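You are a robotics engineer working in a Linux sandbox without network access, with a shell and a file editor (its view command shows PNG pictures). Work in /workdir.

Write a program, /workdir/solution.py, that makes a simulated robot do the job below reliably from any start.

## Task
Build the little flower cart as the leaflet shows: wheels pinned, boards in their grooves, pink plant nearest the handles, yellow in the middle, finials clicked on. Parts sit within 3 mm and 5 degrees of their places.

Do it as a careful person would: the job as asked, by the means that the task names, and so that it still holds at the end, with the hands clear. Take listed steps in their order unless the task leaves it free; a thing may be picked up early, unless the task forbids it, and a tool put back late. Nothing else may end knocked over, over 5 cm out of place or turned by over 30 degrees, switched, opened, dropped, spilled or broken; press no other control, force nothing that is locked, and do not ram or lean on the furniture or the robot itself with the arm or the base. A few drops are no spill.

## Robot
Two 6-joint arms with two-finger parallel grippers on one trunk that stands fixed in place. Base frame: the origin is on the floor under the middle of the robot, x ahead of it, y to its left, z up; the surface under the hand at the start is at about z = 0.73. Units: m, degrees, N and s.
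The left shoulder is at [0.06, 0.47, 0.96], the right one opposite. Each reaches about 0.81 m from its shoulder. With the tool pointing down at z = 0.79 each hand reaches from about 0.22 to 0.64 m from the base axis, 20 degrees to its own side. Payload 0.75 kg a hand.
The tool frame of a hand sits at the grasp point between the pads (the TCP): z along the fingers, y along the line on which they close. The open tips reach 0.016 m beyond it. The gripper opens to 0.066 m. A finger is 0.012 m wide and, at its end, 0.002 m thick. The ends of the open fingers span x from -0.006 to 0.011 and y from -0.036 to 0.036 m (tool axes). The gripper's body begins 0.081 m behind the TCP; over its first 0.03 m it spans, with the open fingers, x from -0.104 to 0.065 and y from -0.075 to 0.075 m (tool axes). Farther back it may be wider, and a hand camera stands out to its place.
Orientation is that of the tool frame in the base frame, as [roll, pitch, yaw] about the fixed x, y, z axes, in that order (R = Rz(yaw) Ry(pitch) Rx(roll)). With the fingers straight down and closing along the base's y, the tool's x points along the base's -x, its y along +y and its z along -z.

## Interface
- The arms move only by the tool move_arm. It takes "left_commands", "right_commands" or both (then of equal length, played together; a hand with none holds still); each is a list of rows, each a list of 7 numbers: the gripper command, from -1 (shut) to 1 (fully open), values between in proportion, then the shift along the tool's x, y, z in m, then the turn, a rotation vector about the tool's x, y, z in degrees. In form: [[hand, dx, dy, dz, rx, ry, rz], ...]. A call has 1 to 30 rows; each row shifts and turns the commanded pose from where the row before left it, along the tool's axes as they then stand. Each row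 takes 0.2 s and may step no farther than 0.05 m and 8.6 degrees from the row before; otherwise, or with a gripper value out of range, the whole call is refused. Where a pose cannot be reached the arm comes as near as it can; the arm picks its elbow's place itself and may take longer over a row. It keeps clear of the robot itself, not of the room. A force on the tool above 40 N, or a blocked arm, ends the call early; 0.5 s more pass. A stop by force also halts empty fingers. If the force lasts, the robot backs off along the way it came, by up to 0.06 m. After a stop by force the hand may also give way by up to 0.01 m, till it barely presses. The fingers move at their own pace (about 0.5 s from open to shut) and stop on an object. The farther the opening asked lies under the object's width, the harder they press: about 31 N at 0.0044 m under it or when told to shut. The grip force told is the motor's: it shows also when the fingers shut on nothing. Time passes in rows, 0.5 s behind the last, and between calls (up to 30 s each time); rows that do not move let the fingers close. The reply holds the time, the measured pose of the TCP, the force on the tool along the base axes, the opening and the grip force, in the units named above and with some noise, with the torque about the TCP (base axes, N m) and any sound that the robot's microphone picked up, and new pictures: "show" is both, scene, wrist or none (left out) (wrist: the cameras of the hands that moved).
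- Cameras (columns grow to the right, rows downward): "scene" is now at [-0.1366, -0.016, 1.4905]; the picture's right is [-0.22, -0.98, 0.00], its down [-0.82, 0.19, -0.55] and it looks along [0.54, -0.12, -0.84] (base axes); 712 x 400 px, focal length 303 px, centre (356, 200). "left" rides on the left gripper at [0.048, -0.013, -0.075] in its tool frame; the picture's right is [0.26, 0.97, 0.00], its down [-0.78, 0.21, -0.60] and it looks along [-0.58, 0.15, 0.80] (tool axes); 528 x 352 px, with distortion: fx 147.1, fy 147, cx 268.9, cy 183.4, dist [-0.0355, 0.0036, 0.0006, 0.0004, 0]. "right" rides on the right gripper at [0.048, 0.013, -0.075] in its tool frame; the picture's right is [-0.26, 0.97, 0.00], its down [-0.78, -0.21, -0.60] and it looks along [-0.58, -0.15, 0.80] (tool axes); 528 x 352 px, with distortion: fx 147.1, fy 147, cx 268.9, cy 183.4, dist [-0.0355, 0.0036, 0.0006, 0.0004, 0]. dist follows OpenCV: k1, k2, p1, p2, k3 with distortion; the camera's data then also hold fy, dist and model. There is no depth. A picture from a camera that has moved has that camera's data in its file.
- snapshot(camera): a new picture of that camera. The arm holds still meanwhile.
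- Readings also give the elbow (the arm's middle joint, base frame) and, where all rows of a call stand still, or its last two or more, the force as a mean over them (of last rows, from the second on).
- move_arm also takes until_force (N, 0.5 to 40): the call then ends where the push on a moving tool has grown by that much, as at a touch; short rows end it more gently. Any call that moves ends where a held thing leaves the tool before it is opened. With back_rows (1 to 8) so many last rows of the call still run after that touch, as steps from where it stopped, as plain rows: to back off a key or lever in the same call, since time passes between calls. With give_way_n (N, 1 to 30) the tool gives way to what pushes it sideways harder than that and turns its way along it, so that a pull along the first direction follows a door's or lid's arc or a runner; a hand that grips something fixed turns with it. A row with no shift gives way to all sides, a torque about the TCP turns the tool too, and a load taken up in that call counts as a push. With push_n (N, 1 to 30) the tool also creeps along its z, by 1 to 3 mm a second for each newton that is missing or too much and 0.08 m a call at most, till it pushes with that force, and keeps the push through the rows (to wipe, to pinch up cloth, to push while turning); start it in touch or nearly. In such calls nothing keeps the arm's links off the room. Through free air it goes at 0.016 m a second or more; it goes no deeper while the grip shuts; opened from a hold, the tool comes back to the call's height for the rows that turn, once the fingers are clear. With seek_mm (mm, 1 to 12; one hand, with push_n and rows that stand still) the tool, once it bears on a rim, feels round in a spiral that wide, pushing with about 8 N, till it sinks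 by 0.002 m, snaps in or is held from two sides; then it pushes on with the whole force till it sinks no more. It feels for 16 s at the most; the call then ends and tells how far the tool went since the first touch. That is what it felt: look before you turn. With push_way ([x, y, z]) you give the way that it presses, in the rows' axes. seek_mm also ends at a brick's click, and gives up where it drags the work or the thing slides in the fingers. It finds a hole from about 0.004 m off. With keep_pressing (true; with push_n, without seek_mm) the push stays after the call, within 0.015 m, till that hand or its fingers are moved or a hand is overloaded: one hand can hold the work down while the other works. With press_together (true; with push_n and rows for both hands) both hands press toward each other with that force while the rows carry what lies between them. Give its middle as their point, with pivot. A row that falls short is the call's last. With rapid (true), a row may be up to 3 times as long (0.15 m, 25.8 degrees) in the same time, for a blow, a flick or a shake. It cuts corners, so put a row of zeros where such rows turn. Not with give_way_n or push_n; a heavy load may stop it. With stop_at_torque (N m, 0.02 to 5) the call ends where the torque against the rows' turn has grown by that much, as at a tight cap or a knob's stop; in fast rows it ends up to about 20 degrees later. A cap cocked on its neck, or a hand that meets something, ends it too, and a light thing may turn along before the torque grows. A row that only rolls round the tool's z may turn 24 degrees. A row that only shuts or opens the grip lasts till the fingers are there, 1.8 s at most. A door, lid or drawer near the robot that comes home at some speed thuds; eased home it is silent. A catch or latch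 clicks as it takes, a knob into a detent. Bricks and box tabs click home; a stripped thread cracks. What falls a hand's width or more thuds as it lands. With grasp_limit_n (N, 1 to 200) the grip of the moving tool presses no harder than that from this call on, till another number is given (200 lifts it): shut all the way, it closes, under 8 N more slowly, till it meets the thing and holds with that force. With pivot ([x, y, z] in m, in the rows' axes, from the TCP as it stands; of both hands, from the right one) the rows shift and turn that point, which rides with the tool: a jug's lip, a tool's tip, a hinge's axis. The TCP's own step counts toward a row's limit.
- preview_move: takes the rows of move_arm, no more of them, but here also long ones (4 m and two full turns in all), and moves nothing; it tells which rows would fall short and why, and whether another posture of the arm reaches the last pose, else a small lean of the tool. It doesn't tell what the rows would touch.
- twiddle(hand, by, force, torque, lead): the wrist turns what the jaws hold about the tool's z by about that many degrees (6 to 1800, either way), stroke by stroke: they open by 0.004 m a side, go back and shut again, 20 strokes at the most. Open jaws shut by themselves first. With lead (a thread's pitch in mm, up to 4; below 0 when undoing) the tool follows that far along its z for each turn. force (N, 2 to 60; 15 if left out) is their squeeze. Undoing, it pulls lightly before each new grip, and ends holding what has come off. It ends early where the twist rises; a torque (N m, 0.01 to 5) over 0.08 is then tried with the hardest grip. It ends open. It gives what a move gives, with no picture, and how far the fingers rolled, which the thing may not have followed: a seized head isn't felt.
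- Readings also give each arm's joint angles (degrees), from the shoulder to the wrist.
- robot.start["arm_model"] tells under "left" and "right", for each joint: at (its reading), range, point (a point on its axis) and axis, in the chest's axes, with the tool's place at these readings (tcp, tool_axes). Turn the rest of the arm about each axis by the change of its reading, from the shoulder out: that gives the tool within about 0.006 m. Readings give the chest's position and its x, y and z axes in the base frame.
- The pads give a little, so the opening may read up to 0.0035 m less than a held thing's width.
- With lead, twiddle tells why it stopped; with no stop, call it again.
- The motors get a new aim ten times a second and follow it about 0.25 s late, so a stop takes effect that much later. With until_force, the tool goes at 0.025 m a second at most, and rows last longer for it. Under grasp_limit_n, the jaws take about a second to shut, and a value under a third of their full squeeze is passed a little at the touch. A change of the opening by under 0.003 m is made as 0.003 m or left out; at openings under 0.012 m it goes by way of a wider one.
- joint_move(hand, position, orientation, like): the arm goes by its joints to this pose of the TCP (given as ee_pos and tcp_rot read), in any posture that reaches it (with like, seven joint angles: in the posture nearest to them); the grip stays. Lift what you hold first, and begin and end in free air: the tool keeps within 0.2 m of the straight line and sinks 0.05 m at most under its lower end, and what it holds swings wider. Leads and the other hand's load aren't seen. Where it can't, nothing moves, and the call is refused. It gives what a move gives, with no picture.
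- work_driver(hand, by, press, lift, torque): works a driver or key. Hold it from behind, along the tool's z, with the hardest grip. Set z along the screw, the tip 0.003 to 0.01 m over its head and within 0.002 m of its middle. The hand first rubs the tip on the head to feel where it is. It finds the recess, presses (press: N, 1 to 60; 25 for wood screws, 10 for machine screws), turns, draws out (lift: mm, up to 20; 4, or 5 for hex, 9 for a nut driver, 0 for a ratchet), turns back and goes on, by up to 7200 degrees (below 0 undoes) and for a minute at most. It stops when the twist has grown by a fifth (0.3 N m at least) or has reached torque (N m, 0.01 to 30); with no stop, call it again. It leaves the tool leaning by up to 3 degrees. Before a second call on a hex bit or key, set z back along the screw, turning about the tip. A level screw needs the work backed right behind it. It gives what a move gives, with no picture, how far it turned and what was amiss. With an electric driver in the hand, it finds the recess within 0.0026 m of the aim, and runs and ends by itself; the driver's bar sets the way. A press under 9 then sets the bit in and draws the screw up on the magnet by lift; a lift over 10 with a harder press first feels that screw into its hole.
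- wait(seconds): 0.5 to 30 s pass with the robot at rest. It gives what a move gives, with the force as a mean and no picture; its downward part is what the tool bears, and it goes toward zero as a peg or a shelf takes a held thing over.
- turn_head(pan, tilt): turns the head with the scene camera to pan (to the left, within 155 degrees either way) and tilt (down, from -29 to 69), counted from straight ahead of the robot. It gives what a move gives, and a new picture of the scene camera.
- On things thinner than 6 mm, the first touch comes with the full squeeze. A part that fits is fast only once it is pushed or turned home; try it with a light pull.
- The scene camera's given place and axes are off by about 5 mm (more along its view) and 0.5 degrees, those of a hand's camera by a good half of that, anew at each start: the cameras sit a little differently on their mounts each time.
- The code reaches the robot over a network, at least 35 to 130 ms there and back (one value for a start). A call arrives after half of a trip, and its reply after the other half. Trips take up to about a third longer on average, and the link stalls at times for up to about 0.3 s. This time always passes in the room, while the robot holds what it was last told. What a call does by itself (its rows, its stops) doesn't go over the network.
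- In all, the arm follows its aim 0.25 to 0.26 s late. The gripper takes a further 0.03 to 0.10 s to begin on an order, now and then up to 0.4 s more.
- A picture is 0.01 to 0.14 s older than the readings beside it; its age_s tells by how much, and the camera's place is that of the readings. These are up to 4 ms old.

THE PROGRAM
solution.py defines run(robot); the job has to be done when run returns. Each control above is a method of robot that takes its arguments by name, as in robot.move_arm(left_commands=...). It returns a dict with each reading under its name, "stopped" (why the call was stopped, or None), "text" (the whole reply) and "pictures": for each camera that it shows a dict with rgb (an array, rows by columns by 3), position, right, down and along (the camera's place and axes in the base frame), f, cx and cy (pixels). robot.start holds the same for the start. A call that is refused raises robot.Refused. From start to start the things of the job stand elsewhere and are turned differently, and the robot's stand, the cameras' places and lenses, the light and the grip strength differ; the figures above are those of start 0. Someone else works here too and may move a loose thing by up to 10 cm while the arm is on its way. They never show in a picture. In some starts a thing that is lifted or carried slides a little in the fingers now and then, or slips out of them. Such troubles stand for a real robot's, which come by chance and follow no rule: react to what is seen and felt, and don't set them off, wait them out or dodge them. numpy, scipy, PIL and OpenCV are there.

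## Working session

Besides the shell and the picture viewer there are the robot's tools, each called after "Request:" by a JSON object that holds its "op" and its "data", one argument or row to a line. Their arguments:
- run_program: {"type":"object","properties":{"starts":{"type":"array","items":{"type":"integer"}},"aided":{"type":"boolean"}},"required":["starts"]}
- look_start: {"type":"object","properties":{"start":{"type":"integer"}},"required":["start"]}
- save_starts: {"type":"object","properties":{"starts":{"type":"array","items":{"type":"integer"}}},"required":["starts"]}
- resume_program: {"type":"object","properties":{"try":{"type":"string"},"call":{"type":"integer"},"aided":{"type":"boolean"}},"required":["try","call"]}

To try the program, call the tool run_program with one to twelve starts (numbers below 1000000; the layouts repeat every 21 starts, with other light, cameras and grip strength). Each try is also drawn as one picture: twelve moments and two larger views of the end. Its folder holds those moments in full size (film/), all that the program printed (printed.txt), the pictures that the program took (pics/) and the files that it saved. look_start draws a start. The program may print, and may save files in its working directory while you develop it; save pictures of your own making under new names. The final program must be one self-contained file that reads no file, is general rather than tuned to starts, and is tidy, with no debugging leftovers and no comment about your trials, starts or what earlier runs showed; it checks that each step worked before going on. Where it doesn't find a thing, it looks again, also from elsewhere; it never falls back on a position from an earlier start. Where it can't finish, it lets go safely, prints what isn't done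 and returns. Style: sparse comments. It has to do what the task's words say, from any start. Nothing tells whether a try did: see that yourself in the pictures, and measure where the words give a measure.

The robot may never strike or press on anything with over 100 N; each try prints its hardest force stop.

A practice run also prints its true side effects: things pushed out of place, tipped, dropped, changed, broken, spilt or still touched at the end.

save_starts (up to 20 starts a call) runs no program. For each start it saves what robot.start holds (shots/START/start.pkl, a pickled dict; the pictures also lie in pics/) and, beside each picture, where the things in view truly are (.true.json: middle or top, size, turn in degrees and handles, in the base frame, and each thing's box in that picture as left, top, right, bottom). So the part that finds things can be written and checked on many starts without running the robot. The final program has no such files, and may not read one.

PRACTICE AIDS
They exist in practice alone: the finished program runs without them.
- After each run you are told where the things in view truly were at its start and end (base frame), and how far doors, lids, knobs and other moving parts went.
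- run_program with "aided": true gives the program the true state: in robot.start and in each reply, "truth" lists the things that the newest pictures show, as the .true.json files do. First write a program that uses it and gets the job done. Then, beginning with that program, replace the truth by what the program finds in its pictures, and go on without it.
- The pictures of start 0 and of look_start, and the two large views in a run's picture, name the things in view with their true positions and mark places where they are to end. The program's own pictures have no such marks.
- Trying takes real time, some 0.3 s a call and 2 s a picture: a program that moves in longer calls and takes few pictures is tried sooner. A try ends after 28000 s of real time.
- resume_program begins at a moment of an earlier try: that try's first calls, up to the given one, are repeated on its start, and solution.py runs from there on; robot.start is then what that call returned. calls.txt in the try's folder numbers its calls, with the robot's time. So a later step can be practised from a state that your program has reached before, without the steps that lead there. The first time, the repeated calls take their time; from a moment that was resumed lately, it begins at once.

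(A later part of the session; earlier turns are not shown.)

```bash
cd /workdir && cat dev/70_job.py
```

```text
# ---------------------------------------------------------------- the job

class Job(Eyes):
    def __init__(self, robot):
        super().__init__(robot)
        self.station, self.checked, self.tugged = None, False, np.zeros(3)

    def source(self, part):
        if part.held():
            return InHand(part.parent)
        out = EZ * 0.02
        if part.parent in self.racks:
            out[2] += part.parent.shape.high[2] + TABLE - put(part.pose(), part.shape.hull)[:, 2].min()
        elif part.parent:
            slot = min((s for s in self.slots if s.name == part.name), key=lambda s: np.linalg.norm(self.slot_site(part, s).T - part.pose(), axis=0)[3])
            out = self.slot_site(part, slot).out
        return Site(part, part.pose(), out, True)

    def zone(self, T):
        """The room that the cart and the work on it take up."""
        return Shape([box(UNKNOWN, (-168, 128), (-62, 62), (0, 100)), box(UNKNOWN, (-10, 90), (-130, 130), (0, 100))]), T

    def spots(self, part, keep_free, count):
        """Bare places on the table that are easy to reach, with their costs."""
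        points = np.c_[lattice(np.arange(24, 58, 2), np.arange(-40, 50, 2)) / 100, np.full(17 * 45, TABLE + 0.01)]
        bodies = Room(self.arms[0], [part], keep_free, True).bodies
        room = np.min([shape.distance(put(inv(T), points)) for shape, T in bodies], 0) - part.shape.radius
        cost = np.min([(np.linalg.norm(points[:, :2] - best, axis=1) / 0.12) ** 2 for best in ((0.33, 0.25), (0.33, -0.25), (0.22, 0))], 0)
        cost += (np.minimum(room - 0.04, 0) / 0.02) ** 2
        cost[room < 0.005] = np.inf
        spots = []
        while len(spots) < count and cost.min() < np.inf:
            spots.append((cost.min(), points[cost.argmin()] * (1, 1, 0)))
            cost[np.linalg.norm(points - points[cost.argmin()], axis=1) < 0.07] = np.inf
        return spots

    def resting_sites(self, part, keep_free, count):
        return [(cost + rest.cost, Site(part, T, EZ * 0.025), Site(part, T, EZ * 0.02, True))
                for cost, spot in self.spots(part, keep_free, count) for rest in part.kind.rests if rest.cost < 40
                for T in pose(spot) @ rest.poses(part.shape, 20)]

    def slot_site(self, part, slot):
        cart = self.cart.pose()
        return Site(part, cart @ slot.T, cart[:3, :3] @ slot.out * (slot.depth + slot.clear), slot=slot)

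    def grip(self, move):
        """Closes the fingers on a part; returns the pose of the tool that was aimed at."""
        arm, part, grasp = move.arm, move.part, move.grasp
        base = part.parent if isinstance(part.parent, Part) else part

        def aim(back):
            return part.pose() @ move.turns[0] @ grasp.T @ pose((0, 0, -back))

        if not part.held():
            self.park(self.other(arm))
        arm.jaws(grasp.opening)
        self.go(arm, arm.reach(aim(grasp.back)))
        for back in (grasp.back - 0.02, 0):
            base.loosen(ON_TABLE / 8)
            sight = self.look(arm, part)
            if sight.presence(part) < (-0.1 if any(t.rides_on(base) for t in sight.found) else 0.4):
                part.inspected = base.inspected = False
                raise Trouble(f'the {part.name} is not where it was')
            arm.glide(aim(back))
        arm.grasp = grasp
        arm.jaws(grasp.width - 0.001 if part in self.racks else 0)
        if not -0.0045 < arm.gap - grasp.width < 0.003 + abs(grasp.skew) * 0.0003:
            self.let_go(arm)
            part.inspected = False
            raise Trouble(f'missed the {part.name}')
        return aim(0)

    def take(self, move):
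        arm, part, holder, aim = move.arm, move.part, move.part.parent, self.grip(move)
        d = offset(pose(PAD), inv(arm.pose()) @ aim @ pose(PAD)) * (1, 0, 1, 0, 1, 0)
        part.set(arm, nudged(pose(PAD), d) @ pose(-PAD) @ inv(move.grasp.held), sigmas((1, 0.3, 0.8), (1.5, 3, 1.5)), PAD)
        arm.load, part.dropped = part, False
        arm.servo.weigh(0.2 + 10 * part.shape.radius)
        for slot in self.slots:
            slot.part = None if slot.part is part else slot.part
        if holder in self.arms:
            self.let_go(holder)
            self.park(holder)
        elif holder:
            holder.loosen(ON_TABLE / 5)
        arm.glide(shifted(arm.pose(), move.source.out), 0.008, holder is None)

    def let_go(self, arm):
        arm.load = None
        arm.servo.weigh(0.02)
        arm.jaws(arm.grasp.opening)
        arm.glide(arm.pose() @ pose((0, 0, -arm.grasp.back)))

    def set_down(self, arm, goal):
        part = arm.load
        self.look(arm, part)
        for height in (0.007, 0.004, 0.0015, -0.001):
            tool = shifted(goal, EZ * height) @ inv(part.T)
            arm.glide(tool, 0.008, height > 0.005)
            if arm.miss(tool, PAD)[2] < -0.002:
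                break
        part.set(None, shifted(goal, (part.pose() - goal)[:3, 3] * (1, 1, 0)), ON_TABLE / 3)
        self.let_go(arm)
        self.look(arm, part)

    def carry(self, move):
        if move.arm.load is None:
            self.take(move)
        goal = move.target.T @ move.turns[1]
        self.go(move.arm, move.arm.reach(shifted(goal, move.target.out) @ inv(move.part.T)))
        return goal

    def best(self, routes):
        moves = cheapest(self.arms, routes)
        if moves is None:
            raise Trouble(f'no hand can get at the {routes[0][1][0][0].part.name}' if routes else 'the table is full')
        return moves[0]

    def set_aside(self, part, keep_free):
        self.inspect(part)
        source = self.source(part)
        move = self.best([(cost, [(source, site)]) for cost, site, _ in self.resting_sites(part, keep_free, 10)])
        self.set_down(move.arm, self.carry(move))

    def cart_ways(self, station):
        """Ways for the chassis to the station, turning either way round, early, late or all along."""
        T = self.cart.pose()
        d, turning = offset(T, station)[:3], wrap(heading(station[:3, 0]) - heading(T[:3, 0]))
        for by, early in itertools.product((turning, turning - 360 * np.sign(turning)), (1, 0.3, 3)):
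            if abs(by) < 215:
                steps = np.linspace(0, 1, 3 + int(abs(by) / 7 + np.linalg.norm(d) * 40))
                yield abs(by) * DEG + (early != 1) / 4, [pose(T[:3, 3] + d * k ** early, rz(by * k) @ T[:3, :3]) for k in steps]

    def large(self, besides):
        things = [t for t in self.world.solids() if t.shape.radius > 0.09 and t.parent is None and t is not besides]
        return [(t.shape, t.pose()) for t in things] + [(shape, pose()) for shape in self.world.strangers]

    def in_the_way(self, keep_free):
        return [part for part in self.loose()
                if part.found() and part.shape.radius < 0.09 and gaps(keep_free, part.middle()[None], part.shape.radius)[0] < 0.005]

    def choose_station(self):
        """The way, past the racks and the canopy, to where both hands can work on the cart."""
        fixed = self.large(self.cart)
        outline, zone, best = skin(CHASSIS, 0.03, 0)[:, :3], skin(self.zone(None)[0], 0.03, 0)[:, :3], (np.inf, None)
        for x, y, yaw in itertools.product((0.35, 0.365, 0.38), (0, -0.01, 0.01, -0.02, 0.02, -0.04), (-90, -80, -100, -70, -110)):
            T = pose((x, y, TABLE), rz(yaw))
            for cost, way in self.cart_ways(T):
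                cost += ((x - 0.35) / 0.02) ** 2 + (y / 0.025) ** 2 + ((yaw + 90) / 12) ** 2
                if cost < best[0]:
                    points = np.concatenate([put(U, outline) for U in way[1:]] + [put(T, zone)])
                    cost += (max(0.012 - gaps(fixed, points, 0).min(), 0) / 0.004) ** 2
                    best = min(best, (cost, way), key=lambda option: option[0])
        return best[1]

    def bring_cart(self):
        """Sets aside what stands in the way and shifts the chassis, just above the table, to where it is built."""
        self.overview()
        self.inspect(self.cart)
        way = self.choose_station()
        keep_free = [(CHASSIS, T) for T in way] + [self.zone(way[-1])]
        for part in self.in_the_way(keep_free):
            self.set_aside(part, keep_free)
        turning = sum(abs(offset(A, B)[5]) for A, B in zip(way, way[1:]))
        for leg in np.array_split(np.array(way[1:]), 1 + int(turning / DEG / 105)):
            lift = EZ * 0.005
            move = self.best([(0, [(Site(self.cart, self.cart.pose(), lift, True), Site(self.cart, leg[-1], lift))])])
            self.take(move)
            for T in leg:
                move.arm.glide(shifted(T, lift) @ inv(self.cart.T), 0.02)
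            self.set_down(move.arm, leg[-1])
        self.station = way[-1]

    def routes(self, parts, slot):
        """The ways to the slot: straight there, or with a new hold after a stop on the table or in the other pin hole."""
        routes, holes = [], [s for s in self.slots if s is not slot and s.name == slot.name == 'linch pin' and not s.filled()]
        for part in parts:
            source, target = self.source(part), self.slot_site(part, slot)
            routes.append((0, [(source, target)]))
            if part.shape.radius < 0.06 and 'board' not in part.name:
                stops = self.resting_sites(part, [self.zone(self.cart.pose())], 8)
                routes += [(4 + cost, [(source, down), (up, target)]) for cost, down, up in stops]
                for hole in (self.slot_site(part, s) for s in holes):
                    routes.append((8, [(source, hole), (hole, target)]))
                    routes += [(12 + cost, [(source, down), (up, hole), (hole, target)]) for cost, down, up in stops]
        return routes

    def hand_over(self, part, slot):
        """Picks up a part that lies the wrong way and holds it out to the other hand; returns that hand's move."""
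        if not part.held():
            source = self.source(part)
            self.take(self.best([(0, [(source, source)])]))
        giver, target, routes = part.parent, self.slot_site(part, slot), []
        for bearing, tilt, roll in itertools.product((60, 90, 120), (35, 50, 65), range(0, 360, 30)):
            tool = pose((0.38, 0, 1.02), rz(-bearing * np.sign(giver.shoulder[1])) @ ry(180 - tilt) @ rz(roll))
            if giver.strain(tool) < 10:
                routes.append((giver.strain(tool), [(Site(part, tool @ part.T, EZ * 0.005, True, giver=giver), target)]))
        move = self.best(routes)
        self.park(move.arm)
        self.go(giver, giver.reach(move.source.T @ inv(part.T)))
        part.unsettle()
        self.look(giver, part)
        return move

    def drag(self, part, goal):
        """The ways to drag a large thing: held itself, or towed by a pole that stands in it if it will follow in line."""
        by, handles = offset(part.T, goal)[:3], [(0, part)]
        for pole in self.parts:
            if pole.parent is part and pole.name == 'pole':
                line = unit(offset(part.T, pole.pose())[:3])
                handles += [(6, pole)] * bool(by @ line > 0 and np.linalg.norm(cross(by, line)) < 0.018)
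        return [(cost, [(Site(handle, handle.pose(), DRAGGED, True), Site(handle, shifted(handle.pose(), by), DRAGGED, True))])
                for cost, handle in handles]

    def swept(self, part, goal):
        return [(part.shape, T) for T in np.linspace(part.T, goal, 4)[1:]]

    def tug(self, part, goal):
        """Drags a large thing over the table."""
        for other in self.in_the_way(self.swept(part, goal)):
            self.set_aside(other, self.swept(part, goal) + [self.zone(self.cart.pose())])
        by, move = offset(part.pose(), goal)[:3], self.best(self.drag(part, goal))
        self.grip(move)
        self.tugged = self.tugged + by * (part in self.racks)
        move.arm.glide(shifted(move.arm.pose(), by + DRAGGED), 0.008, False)
        part.set(None, shifted(part.T, by), ON_TABLE / 2)
        self.let_go(move.arm)
        self.look(move.arm, part)

    def tugs(self, part):
        """The places that a large thing can be dragged to, with their costs."""
        around, outline = self.large(part) + [self.zone(self.cart.pose())], skin(part.shape, 0.01, 0)[:, :3]
        least = min(gaps(around, put(part.T, outline), 0).min(), 0.004)
        for R in ROUND[::3]:
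            for length in (0.025, 0.05, 0.075, 0.1):
                goal = shifted(part.T, R[:, 0] * length)
                if gaps(around, put(goal, outline), 0).min() < least:
                    break
                yield 0.5 + length / 0.04 + 1.5 * len(self.in_the_way(self.swept(part, goal))), goal

    def access(self, part, other=None, T=None):
        """How hard a part is to get at, or would be with another thing at T."""
        other = other or self.head
        kept, other.T = other.T, T
        source = self.source(part)
        moves = cheapest(self.arms, [(0, [(source, source)])], 14)
        other.T = kept
        return moves[0].cost if moves else 99

    def clear_way(self, part):
        """Helps the hands get at a part: sets aside a small thing, or drags the wheel rack or the canopy."""
        options, rack = [(self.access(part) - 4.5, None)], self.racks[0]
        if options[0][0] < 1:
            return
        keep_free = [self.zone(self.cart.pose()), (Shape([Ball(UNKNOWN, (0, 0, 0), 120)]), pose(part.middle()))]
        for other in self.parts + [rack]:
            if not other.found() or np.linalg.norm(other.middle() - part.middle()) > other.shape.radius + 0.12:
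                continue
            if other is not part and other.shape.radius < 0.06 and other.parent in (None, rack):
                options.append((self.access(part, other), functools.partial(self.set_aside, other, keep_free)))
            elif other is rack or other is self.canopy and other.parent is None:
                for cost, goal in sorted(self.tugs(other), key=lambda tug: tug[0]):
                    bound = min(option[0] for option in options)
                    if cost < bound and (cost := cost + self.access(part, other, goal)) < bound and cheapest(self.arms, self.drag(other, goal)):
                        options.append((cost, functools.partial(self.tug, other, goal)))
        action = min(options, key=lambda option: option[0])[1]
        if action:
            action()

    def put_rack_back(self):
        self.inspect(self.racks[0])
        self.tug(self.racks[0], shifted(self.racks[0].T, -self.tugged))
        self.checked = False

    def fill(self, slot):
        self.glance()
        self.inspect(self.cart)
        slot.part = None
        for _ in range(5):
            fixed = [s.part for s in self.slots if s.filled() and (s is not self.slots[3] or slot is not self.slots[2])]
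            parts = [p for p in self.parts if p.name == slot.name and p not in fixed]
            parts = [p for p in parts if p.held()] or [p for p in parts if p.rides_on(self.cart)] or parts
            for part in parts:
                self.inspect(part)
            part = parts[0]
            if not part.held():
                part = min(parts, key=self.access)
                self.clear_way(part)
            moves = cheapest(self.arms, self.routes(parts, slot))
            if not moves and part.name.split()[-1] not in ('wheel', 'board', 'pole'):
                self.set_aside(part, [self.zone(self.cart.pose())])
                continue
            move = moves[0] if moves else self.hand_over(part, slot)
            goal = self.carry(move)
            if move.target.slot:
                return Fitting(self, move.arm, move.target.slot, move.turns[1]).run()
            self.set_down(move.arm, goal)
        raise Trouble(f'no good hold on the {slot.name}')

    def straddle(self, arm, finial):
        """Sets the slightly parted fingertips on a finial, with the bulk of the hand turned away from the other one."""
        def tool(R, height):
            return pose(finial.pose()[:3, 3] + EZ * (0.0095 + height), R) @ pose(-PAD)

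        outward = unit(finial.pose()[:2, 3] - self.canopy.pose()[:2, 3])
        R = min((R @ ry(180) for R in ROUND), key=lambda R: arm.strain(tool(R, 0.03)) + 3 * max(R[:2, 0] @ outward, 0))
        arm.jaws(0.013)
        self.go(arm, arm.reach(tool(R, 0.03)))
        for height in (0.01, 0.002):
            self.cart.loosen(ON_TABLE / 10)
            sight = self.look(arm, finial)
            if self.canopy not in sight.found or finial not in sight.found and sight.presence(finial) < 0:
                raise Trouble('a finial is not where it was')
            arm.glide(tool(R, height))
        return arm.reach(tool(R, 0))

    def click_finials(self):
        """Presses the finials till they snap. The rear one is held down meanwhile, or the cart would tip."""
        slots = self.slots[-2:]
        arms = sorted(self.arms, key=lambda arm: np.linalg.norm(slots[0].part.middle() - arm.shoulder))
        postures = [self.straddle(arm, slot.part) for arm, slot in zip(arms, slots)]
        for arm, posture, slot in zip(arms, postures, slots):
            snaps = self.world.snaps
            for newtons in range(3, 30, 3):
                if slot is slots[1] and 0.7 * newtons > holding:
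                    holding += 3
                    arms[0].press(postures[0], holding)
                arm.press(posture, newtons)
                arm.call('wait', seconds=0.5)
                slot.fast |= self.world.snaps > snaps
                if slot.fast:
                    break
            if slot is slots[0]:
                holding = newtons
        for arm, posture in zip(arms[::-1], postures[::-1]):
            with contextlib.suppress(Halted):
                arm.press(posture, 0)
            with contextlib.suppress(Halted):
                arm.jaws(0.03)
            arm.glide(shifted(arm.tool(posture), EZ * 0.03), free=False)
        if not all(slot.fast for slot in slots):
            raise Trouble('a finial has not clicked')

    def check(self):
        """Looks at the finished cart from both sides; a part that is plainly missing is fitted anew.

        The plants are in the shade by now, and were seen in place before.
        """
        evidence = np.zeros(len(self.slots))
        for side in self.cart.pose()[:3, 1] * [[1], [-1]]:
            sight = self.peer(put(self.cart.pose(), (0.02, 0, 0.08)), near=0.2, side=1.2 * side)
            if not sight or not any(part.rides_on(self.cart) for part in sight.found):
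                self.cart.inspected = False
                raise Trouble('the cart is not where it was')
            evidence += [sight.presence(slot.part) for slot in self.slots]
        for slot in itertools.compress(self.slots, evidence < -0.2):
            if 'plant' not in slot.name and not self.sits(slot.part, slot.part.parent, slot.part.T, -0.3):
                raise Trouble(f'a {slot.name} has come off')
        self.park_both()
        self.checked = True

    def astray(self):
        """Whether the cart has to be brought to its station, and can still be held by its tray."""
        if self.station is None or not self.cart.found():
            return True
        off = offset(self.station, self.cart.pose())
        return (np.linalg.norm(off[:2]) > 0.03 or abs(off[5]) > 15 * DEG) and not self.slots[7].filled()

    def undone(self):
        """What is left to do, in order, as (words, action)."""
        if not self.surveyed:
            yield 'finding the parts', self.survey
        if self.astray():
            yield 'bringing the chassis within reach', self.bring_cart
        for slot in self.slots:
            if not slot.filled():
                yield f'fitting a {slot.name}', functools.partial(self.fill, slot)
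        if not all(slot.fast for slot in self.slots[-2:]):
            yield 'clicking the finials on', self.click_finials
        if np.linalg.norm(self.tugged) > 0.03:
            yield 'putting the wheel rack back', self.put_rack_back
        if not self.checked:
            yield 'the last check', self.check

    def recover(self):
        """Takes the hands away from the work and finds out how things stand."""
        for arm in self.arms:
            arm.call('wait', seconds=1)
            with contextlib.suppress(Trouble):
                if arm.load:
                    arm.check_hold()
            if arm.pose()[2, 3] < TABLE + 0.27 and Room(arm).clearance([arm.posture()], arm.beads()) < 0.004:
                with contextlib.suppress(Trouble):
                    arm.glide(shifted(arm.pose(), EZ * 0.03) if arm.load else arm.pose() @ pose((0, 0, -0.03)), free=False)
        self.overview()

    def build(self):
        failures, told, troubled = collections.Counter(), set(), False
        while max(failures.values(), default=0) < 12:
            words, action = next(self.undone(), ('', None))
            if action is None:
                return
            try:
                (self.recover if troubled and self.surveyed else action)()
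                troubled = False
            except (Trouble, ArithmeticError, ValueError) as trouble:
                if str(trouble) not in told:
                    print(f'Trouble with {words}: {trouble}')
                told.add(str(trouble))
                failures[words], troubled = failures[words] + (4 if isinstance(trouble, Missing) else 1), True

    def give_up(self):
        """Sets down what the hands hold and takes them away."""
        for arm in self.arms:
            with contextlib.suppress(Trouble):
                if arm.load:
                    self.set_aside(arm.load, [])
            with contextlib.suppress(Trouble):
                self.park(arm)


def run(robot):
    job = Job(robot)
    job.build()
    left = [words for words, _ in job.undone()]
    if left:
        job.give_up()
    print('Not done: ' + ', '.join(left) if left else 'The flower cart is built.')
```

```bash
cd /workdir && cat dev/60_eyes.py dev/40_world.py
```

```text
# ---------------------------------------------------------------- finding and watching the parts

ON_TABLE = sigmas((10, 10, 0.1), (0.05, 0.05, 5))
RACKED = {'wheel rack': [(name, (x, y, z), R) for y in (-30, 30) for name, x, z, R in
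                         (('wheel', -45, 52, rx(90)), ('pole', 65, 6, UPRIGHT), ('linch pin', 15, 27, UPRIGHT))],
          'board rack': [(name, (0, y, 25), UPRIGHT) for name, y in (('side board', -50), ('side board', 0), ('tail board', 50))]}


class Part(Thing):
    def __init__(self, world, name):
        self.kind, self.inspected, self.dropped, self.last_seen = KINDS[name], False, False, None
        super().__init__(world, name, self.kind.shape)

    def middle(self):
        return put(self.pose(), self.shape.centre)

    def held(self):
        return isinstance(self.parent, Arm)

    def lose(self):
        self.last_seen = self.middle() if self.found() else self.last_seen
        self.parent, self.T, self.inspected = None, None, False

    def unsettle(self):
        if self.held():
            self.loosen(sigmas((3, 0.2, 3), (1, 9, 1)), PAD)
        else:
            self.loosen(sigmas(1, min(0.1 / self.shape.radius, 2.5)) if self.parent else ON_TABLE / 2.5)

    def level(self):
        """Takes it as standing flat on the table again."""
        d = np.r_[0, 0, TABLE - self.T[2, 3], cross(self.T[:3, 2], EZ)]
        self.set(None, nudged(self.T, d), ON_TABLE / 10)


class Eyes:
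    def __init__(self, robot):
        self.robot, self.world = robot, World()
        world = self.world
        self.arms = [Arm(world, robot, side) for side in ('left', 'right')]
        self.head = Thing(world, 'scene')
        Thing(world, 'plinth', PLINTH, T=pose((0, 0, TABLE)))
        self.leaflet = Thing(world, 'leaflet', LEAFLET, T=pose((0.76, 0.1, TABLE)))
        self.racks = [Part(world, name) for name in RACKED]
        self.parts = [Part(world, name) for name in ('canopy', 'chassis', *(c + ' plant' for c in PLANTS), 'finial', 'finial')]
        (self.canopy, self.cart), self.slots = self.parts[:2], leaflet_steps()
        self.surveyed, self.chance = False, np.random.default_rng(0)
        for rack in self.racks:
            for name, place, R in RACKED[rack.name]:
                self.parts.append(Part(world, name))
                self.parts[-1].set(rack, pose(np.multiply(place, MM), R), sigmas((0.7, 0.7, 0.3), 1))

    def other(self, arm):
        return self.arms[arm is self.arms[0]]

    def loose(self):
        return [p for p in self.racks + self.parts if p.parent is None]

    def group(self, part):
        """A part with the larger things that ride on it."""
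        return [part] + [p for p in self.parts if p is not part and p.rides_on(part) and p.shape.radius > 0.03]

    def route(self, arm, posture, more=(), effort=1500):
        return None if posture is None else Room(arm, more=more).route(posture, arm.beads(), effort)

    def go(self, arm, posture, more=()):
        way = self.route(arm, posture, more)
        if way is None:
            raise Trouble(f'no free way for the {arm.side} arm')
        arm.follow(way)

    def park(self, arm, more=()):
        posture = arm.reach(pose(arm.shoulder * (1, 1.17, 1) + (0.24, 0, 0.09), ry(180)))
        if abs(posture - arm.posture()).max() > 5:
            self.go(arm, posture, more)
        arm.open_wide()

    def park_both(self, more=()):
        for arm in sorted(self.arms, key=lambda arm: arm.load is not None):
            self.park(arm, more)

    def sight(self, arm=None):
        camera = arm.camera if arm else self.head
        if arm:
            arm.call('wait', seconds=0.5)
        view = View(self.robot.snapshot(camera=camera.name)['pictures'][camera.name])
        if camera.T is None:
            camera.set(None, view.told, sigmas(5, 0.5))
        return Sight(self.world, camera, view)

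    def look(self, arm, *parts):
        """A picture from a hand. The fingers and the larger things in it set the camera's place right."""
        sight = self.sight(arm)
        if not arm.load:
            sight.fit(*arm.fingers)
        marks = [p for p in self.racks + self.parts if p.found() and p.shape.radius > 0.03 and not any(map(p.rides_on, self.arms))]
        marks = marks and list(itertools.compress(marks, sight.trace(*marks).edges.seen > 6))
        if marks:
            sight.fit(*marks, doubting=[arm, *marks])
        for part in self.loose():
            if part in sight.amiss and part.shape.radius > 0.09:
                self.find_anew(part, sight)
        for part in parts:
            if part not in sight.found:
                sight.fit(part, doubting=[part])
        return sight

    def places(self, part, sight, near=None, room=0.002, least=0):
        """Where a picture may show a part, clear of other things, as (quality, middle, [(pose, doubt), ...]).

        What was dropped may lie on or against another thing.
        """
        others, points = [p for p in self.racks + self.parts if p.found() and p is not part], skin(part.shape, 0.008, 0)[:, :3]
        riders, places = [(p.shape, p.T) for p in self.parts if p.parent is part], []
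        supports = [(p, height) for p, height in zip((*self.racks, self.cart), (0.027, 0.018, 0.06)) if part.dropped and p in others]
        rests = [rest for rest in part.kind.rests if part.dropped or rest.cost < 40]
        for quality, T in Search(sight).find([(part.shape, pose())] + riders, rests, near, least, supports):
            middle = put(T, part.shape.centre)
            if all(gaps([(p.shape, p.pose())], middle[None], 0)[0] > (0.01 if p.name == part.name else room)
                   for p in others if p.name == part.name or not part.dropped):
                if all(np.linalg.norm(place[1] - middle) > 0.012 for place in places):
                    places.append((quality, middle, []))
                best, _, rivals = min(places, key=lambda place: np.linalg.norm(place[1] - middle))
                propped = part.dropped and gaps([(p.shape, p.pose()) for p in others], put(T, points), 0).min() < 0.006
                if not rivals or quality > best - 0.25 and sight.camera is not self.head:
                    rivals.append((T, ON_TABLE + propped * sigmas((0, 0, 8), (12, 12, 0))))
        return places

    def choose(self, part, sight, rivals):
        """Sets a part at that one of some (pose, doubt) which the edges bear out best; the first has an advantage."""
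        def place(T, sigma):
            self.world.P = kept.copy()
            part.set(None, T, sigma)
            if part.shape.radius < 0.05:
                part.loosen(sigmas(0, (0, 0, 15)))
                sight.assume(part, 0.06)
            return sight.trace(*self.group(part))

        if part in (self.cart, *self.racks):
            rivals = [(T @ pose(R=R), sigma) for T, sigma in rivals for R in HALF]
        kept = self.world.P
        first, *scores = self.scores = [place(*rival).run(1000).score if rivals[1:] else 0 for rival in rivals]
        place(*rivals[np.argmax([1.08 * first + 0.7, *scores])])

    def find(self, part, sight, near=None):
        """Searches a picture for a part on the table."""
        part.lose()
        close = sight.camera is not self.head
        for quality, _, rivals in self.places(part, sight, near, 0.002 if close else 0.01)[:3]:
            self.choose(part, sight, rivals[:6])
            fits = sight.fit(part)
            hidden, alike = sight.around(part) if part.shape.radius < 0.03 else (0, 0)
            if alike < 0.1 and (fits or not close) and sight.presence(part) + quality > (0.25 if close or not fits else 0.14):
                part.inspected = close and hidden < 0.2
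                self.world.strangers = [s for s in self.world.strangers if s.distance(part.middle()[None])[0] > 0.005]
                return True
        part.T = None
        return False

    def find_anew(self, part, sight):
        """Searches for a thing that seems to have shifted; it keeps its place unless another is found."""
        T = part.T
        if not self.find(part, sight):
            part.set(None, T, ON_TABLE / 2)

    def glance(self):
        """Checks from the head that the loose things are where they were, and searches for the others."""
        sight = self.sight()
        for part in self.loose():
            if part.found():
                presence, fit = sight.presence(part), sight.trace(*self.group(part)).run(300)
                if presence < -0.1 or fit.seen > 40 and fit.match < 0.45 and presence < 0.4:
                    part.lose()
                elif fit.seen > 40 and fit.match < 0.3:
                    self.find_anew(part, sight)
        for part in self.loose():
            if not part.found():
                self.find(part, sight)
        return sight

    def overview(self):
        self.park_both()
        sight = self.glance()
        self.world.strangers = Search(sight).strangers()
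        return sight

    def views(self, arm, target, near, far, room, cost):
        """Postures with a free view of a point: the best for each of eight sides."""
        tools, ways, distance = viewpoints(arm, target, near, far)
        cost = cost(ways) + arm.strain(tools) * 0.4 + distance / 0.03
        k = np.flatnonzero(cost < np.inf)
        if not len(k):
            return []
        points = np.einsum('nij,mj->nmi', tools[k, :3], np.c_[OUTPOSTS, np.ones(len(OUTPOSTS))]).reshape(-1, 3)
        gap = np.minimum(gaps(room.bodies, points, 0), points[:, 2] - TABLE).reshape(len(k), -1).min(1)
        k = k[gap > 0.022]
        sides, balls, found = np.arctan2(ways[k, 1], ways[k, 0]) // (np.pi / 4), hand_beads(WIDEST), []
        for side in np.unique(sides):
            for i in sorted(k[sides == side], key=cost.take)[:25]:
                free = cast(room.bodies, target - ways[i] * distance[i], ways[i:i + 1])[0][0] > distance[i] - 0.03
                if free and room.clearance([arm.postures(tools[i])], balls) > 0.015:
                    found.append((cost[i], arm.postures(tools[i])))
                    break
        return sorted(found, key=lambda view: view[0])

    def peer(self, point, arms=None, near=0.14, side=np.zeros(3)):
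        """A look at a point from above, or rather from one side, with the hand that gets there best; None if none does."""
        views = [(cost, i, posture) for i, arm in enumerate(self.arms) if arm in (arms or self.arms) and not arm.load
                 for cost, posture in self.views(arm, point, near, 0.3, Room(arm, alone=True), lambda ways: 6 * ways @ (EZ + side))]
        for _, i, posture in sorted(views, key=lambda view: view[0])[:3]:
            self.park(self.arms[1 - i])
            way = self.route(self.arms[i], posture)
            if way:
                self.arms[i].follow(way)
                self.arms[i].open_wide()
                return self.look(self.arms[i])
        return None

    def foresee(self, arm, posture, things, measure):
        """What a measure of doubt would come to after a picture of the things from this posture."""
        world, kept = self.world, (arm.q, arm.drift, self.world.P.copy(), None)
        arm.stands_at(chain(arm.shoulder, posture - arm.offsets)[2])
        for thing in things:
            Sight(world, arm.camera, arm.view).assume(thing)
        doubt = measure()
        arm.q, arm.drift, world.P, arm.known = kept
        return doubt

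    def survey(self):
        self.park_both([(Shape([box(UNKNOWN, (200, 900), (-600, 600), (730, 900))]), pose())])
        self.robot.turn_head(pan=0, tilt=42)
        self.leaflet.T = None
        sight = self.overview()
        found = Search(sight).find([(Shape([box(WHITE, (0, 3), (-210, 210), (0, 60))]), pose()), (LEAFLET, pose())], [Rest(UPRIGHT, 1)])
        found = [T[:3, 3] for _, T in found if T[0, 3] > 0.68] + [(0.75, 0, TABLE)]
        self.leaflet.set(None, pose(found[0]), sigmas((15, 25, 0.1), (0.05, 2, 2)))
        sight.fit(self.leaflet)
        evidence = collections.Counter()
        for arm, rack in zip(self.arms, self.racks[::-1]):
            for thing, near in ((self.cart, 0.24), (rack, 0.2), (rack, 0.14)):
                sight = thing.found() and self.peer(thing.middle(), [arm], near)
                if sight:
                    self.shows(thing, sight, thing.middle())
                for part in self.racks + self.parts if sight else ():
                    if part.found() and (part in sight.found or part.parent in sight.found):
                        evidence[part] += sight.presence(part)
        for part, seen in evidence.items():
            part.inspected = seen > 0.3 and part.found()
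            if part.parent and seen < -0.25:
                part.lose()
        for part in self.loose():
            with contextlib.suppress(Missing):
                if not part.found():
                    self.inspect(part)
        self.surveyed = True

    def sits(self, part, holder, T, least=0.05):
        """Whether close looks show a part at T on a rack or on the cart."""
        part.set(holder, T, sigmas(1, 1.5))
        evidence = 0
        for side in (0 * EX, 0.7 * EY, -0.7 * EY):
            sight = self.peer(part.middle(), side=side)
            if sight:
                if part not in sight.found and part.shape.radius > 0.03:
                    sight.fit(part, doubting=[part])
                evidence += sight.presence(part)
            if abs(evidence) > 0.3:
                break
        part.inspected = evidence > least
        if not part.inspected:
            part.parent = part.T = None
        return part.inspected

    def shows(self, part, sight, place):
        """Whether a close picture shows a part on the table near a place."""
        if part not in sight.found or sight.presence(part) < 0.3:
            return self.find(part, sight, place)
        if part in (self.cart, *self.racks):
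            self.choose(part, sight, [(part.T, ON_TABLE / 4)])
            sight.fit(*self.group(part))
        part.inspected = True
        return True

    def aslant(self, slope):
        return slope * rz(self.chance.uniform(0, 360))[:, 0]

    def lies(self, part, place):
        """Whether close looks show a part on the table near a place."""
        for slope in (0.1, 0.5):
            sight = self.peer(place, near=0.13 + part.shape.radius * 0.6, side=self.aslant(slope))
            if sight and self.shows(part, sight, place) and part.inspected:
                return True
        part.inspected = bool(sight) and part.found()
        return part.inspected

    def stowed(self, part):
        """Whether a missing part is in a free place of its rack, or in its slot if it was last seen there."""
        places = [(rack, pose(np.multiply(place, MM), R)) for rack in self.racks for name, place, R in RACKED[rack.name] if name == part.name]
        places += [(self.cart, slot.T) for slot in self.slots if slot.name == part.name and self.cart.found() and part.last_seen is not None
                   and np.linalg.norm(put(self.cart.pose(), slot.T[:3, 3]) - part.last_seen) < 0.03 + part.shape.radius]
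        for holder, T in places:
            self.inspect(holder)
            taken = any(p.found() and p.name == part.name and np.linalg.norm((p.pose() - holder.pose() @ T)[:3, 3]) < 0.015 for p in self.parts)
            if not taken and self.sits(part, holder, T):
                return True
        return False

    def inspect(self, part):
        """Makes sure of a part from close by; searches for it if it is not there."""
        if part.held():
            return
        if part.parent:
            self.inspect(part.parent)
        if part.found() and (part.inspected or (self.sits(part, part.parent, part.T) if part.parent else self.lies(part, part.middle()))):
            return
        hint = part.last_seen
        for attempt in range(2):
            sight = self.overview()
            if part.found() and self.lies(part, part.middle()):
                return
            part.lose()
            part.last_seen = hint
            if not attempt and hint is not None and self.stowed(part):
                return
        leads = [middle[:2] for _, middle, _ in self.places(part, sight, room=-0.003, least=-0.15)]
        places = lattice((0.3, 0.48, 0.66), (-0.2, -0.4, 0, 0.2, 0.4, 0.56))
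        if hint is not None:
            leads, places = [hint[:2], *leads], sorted(places, key=lambda place: np.linalg.norm(place - hint[:2]))
        for place in [*leads[:5], *places]:
            sight = self.peer(np.r_[place, TABLE + 0.01], near=0.18, side=self.aslant(0.25))
            if sight and self.find(part, sight) and (part.inspected or self.lies(part, part.middle())):
                return
            part.lose()
        part.last_seen = hint
        if not self.stowed(part):
            raise Missing(f'the {part.name} is not to be seen')


# ---------------------------------------------------------------- what is known of the places (a Kalman filter)

def sigmas(mm, deg):
    """Six standard deviations from one or three for the shift and one or three for the turn."""
    return np.r_[np.broadcast_to(mm, 3) * MM, np.broadcast_to(deg, 3) * DEG]


def carried(A, B):
    """How a nudge of pose A shows in a pose B that rides on it."""
    M = np.eye(6)
    M[:3, 3:] = -skew(B[:3, 3] - A[:3, 3])
    return M


def both(R):
    return np.kron(np.eye(2), R[:3, :3])


class World:
    SIZE = 6 * 40

    def __init__(self):
        self.P, self.used, self.things, self.arms = np.zeros((self.SIZE, self.SIZE)), 0, [], []
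        self.strangers, self.snaps, self.berth = [], 0, 0.015

    def allot(self, sigma):
        k = slice(self.used, self.used + 6)
        self.used += 6
        self.reset(k, np.diag(sigma ** 2))
        return k

    def reset(self, k, spread):
        self.P[k], self.P[:, k] = 0, 0
        self.P[k, k] = spread

    def correct(self, J, noise, y, after):
        """Takes in that J @ state, blurred by noise, turned out as y with covariance `after`."""
        S = J @ self.P @ J.T + noise + 1e-12 * np.eye(len(y))
        K = np.linalg.solve(S, J @ self.P).T
        self.P -= K @ (S - after) @ K.T
        self.P = (self.P + self.P.T) / 2
        for node in self.arms + self.things:
            node.amend(K @ y)

    def solids(self):
        return [t for t in self.things if t.shape and t.found()]

    def bodies(self, without=()):
        return [(t.shape, t.pose()) for t in self.solids() if t not in without] + self.links()

    def links(self, without=None):
        return [body for arm in self.arms if arm is not without for body in arm.links(arm.posture())]


class Thing:
    """Something whose pose T on its parent (or in the room) is estimated; T is None while it is not found."""

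    def __init__(self, world, name, shape=None, parent=None, T=None, sigma=np.zeros(6)):
        self.world, self.name, self.shape, self.parent, self.T = world, name, shape, parent, T
        self.k, self.gain = world.allot(sigma), 1.0
        world.things.append(self)

    def pose(self):
        return self.parent.pose() @ self.T if self.parent else self.T

    def found(self):
        return self.T is not None and (not isinstance(self.parent, Thing) or self.parent.found())

    def jacobian(self):
        J, A = np.zeros((6, World.SIZE)), np.eye(4)
        if self.parent:
            A = self.parent.pose()
            J = carried(A, A @ self.T) @ self.parent.jacobian()
        J[:, self.k] += both(A)
        return J

    def amend(self, d):
        if self.T is not None:
            self.T = nudged(self.T, d[self.k])

    def set(self, parent, T, sigma, about=None):
        self.parent, self.T = parent, T
        self.world.reset(self.k, 0)
        self.loosen(sigma, about)

    def loosen(self, sigma, about=None):
        """Adds doubt, in the parent's axes; the turns are about its own origin or another point."""
        M = np.eye(6) if about is None else carried(pose(about), self.T)
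        self.world.P[self.k, self.k] += M @ np.diag(sigma ** 2) @ M.T

    def pass_to(self, parent):
        """Changes the parent, keeping the pose and what is known about it."""
        T, J = self.pose(), self.jacobian()
        if parent:
            A = parent.pose()
            T, J = inv(A) @ T, both(A).T @ (J - carried(A, T) @ parent.jacobian())
        F = np.eye(World.SIZE)
        F[self.k] = J
        self.parent, self.T, self.world.P = parent, T, F @ self.world.P @ F.T

    def rides_on(self, other):
        return self is other or self.parent is other or isinstance(self.parent, Thing) and self.parent.rides_on(other)

    def doubt(self, other):
        """Covariance of this pose as seen from another thing, in the room's axes."""
        J = self.jacobian() - carried(other.pose(), self.pose()) @ other.jacobian()
        return J @ self.world.P @ J.T
```

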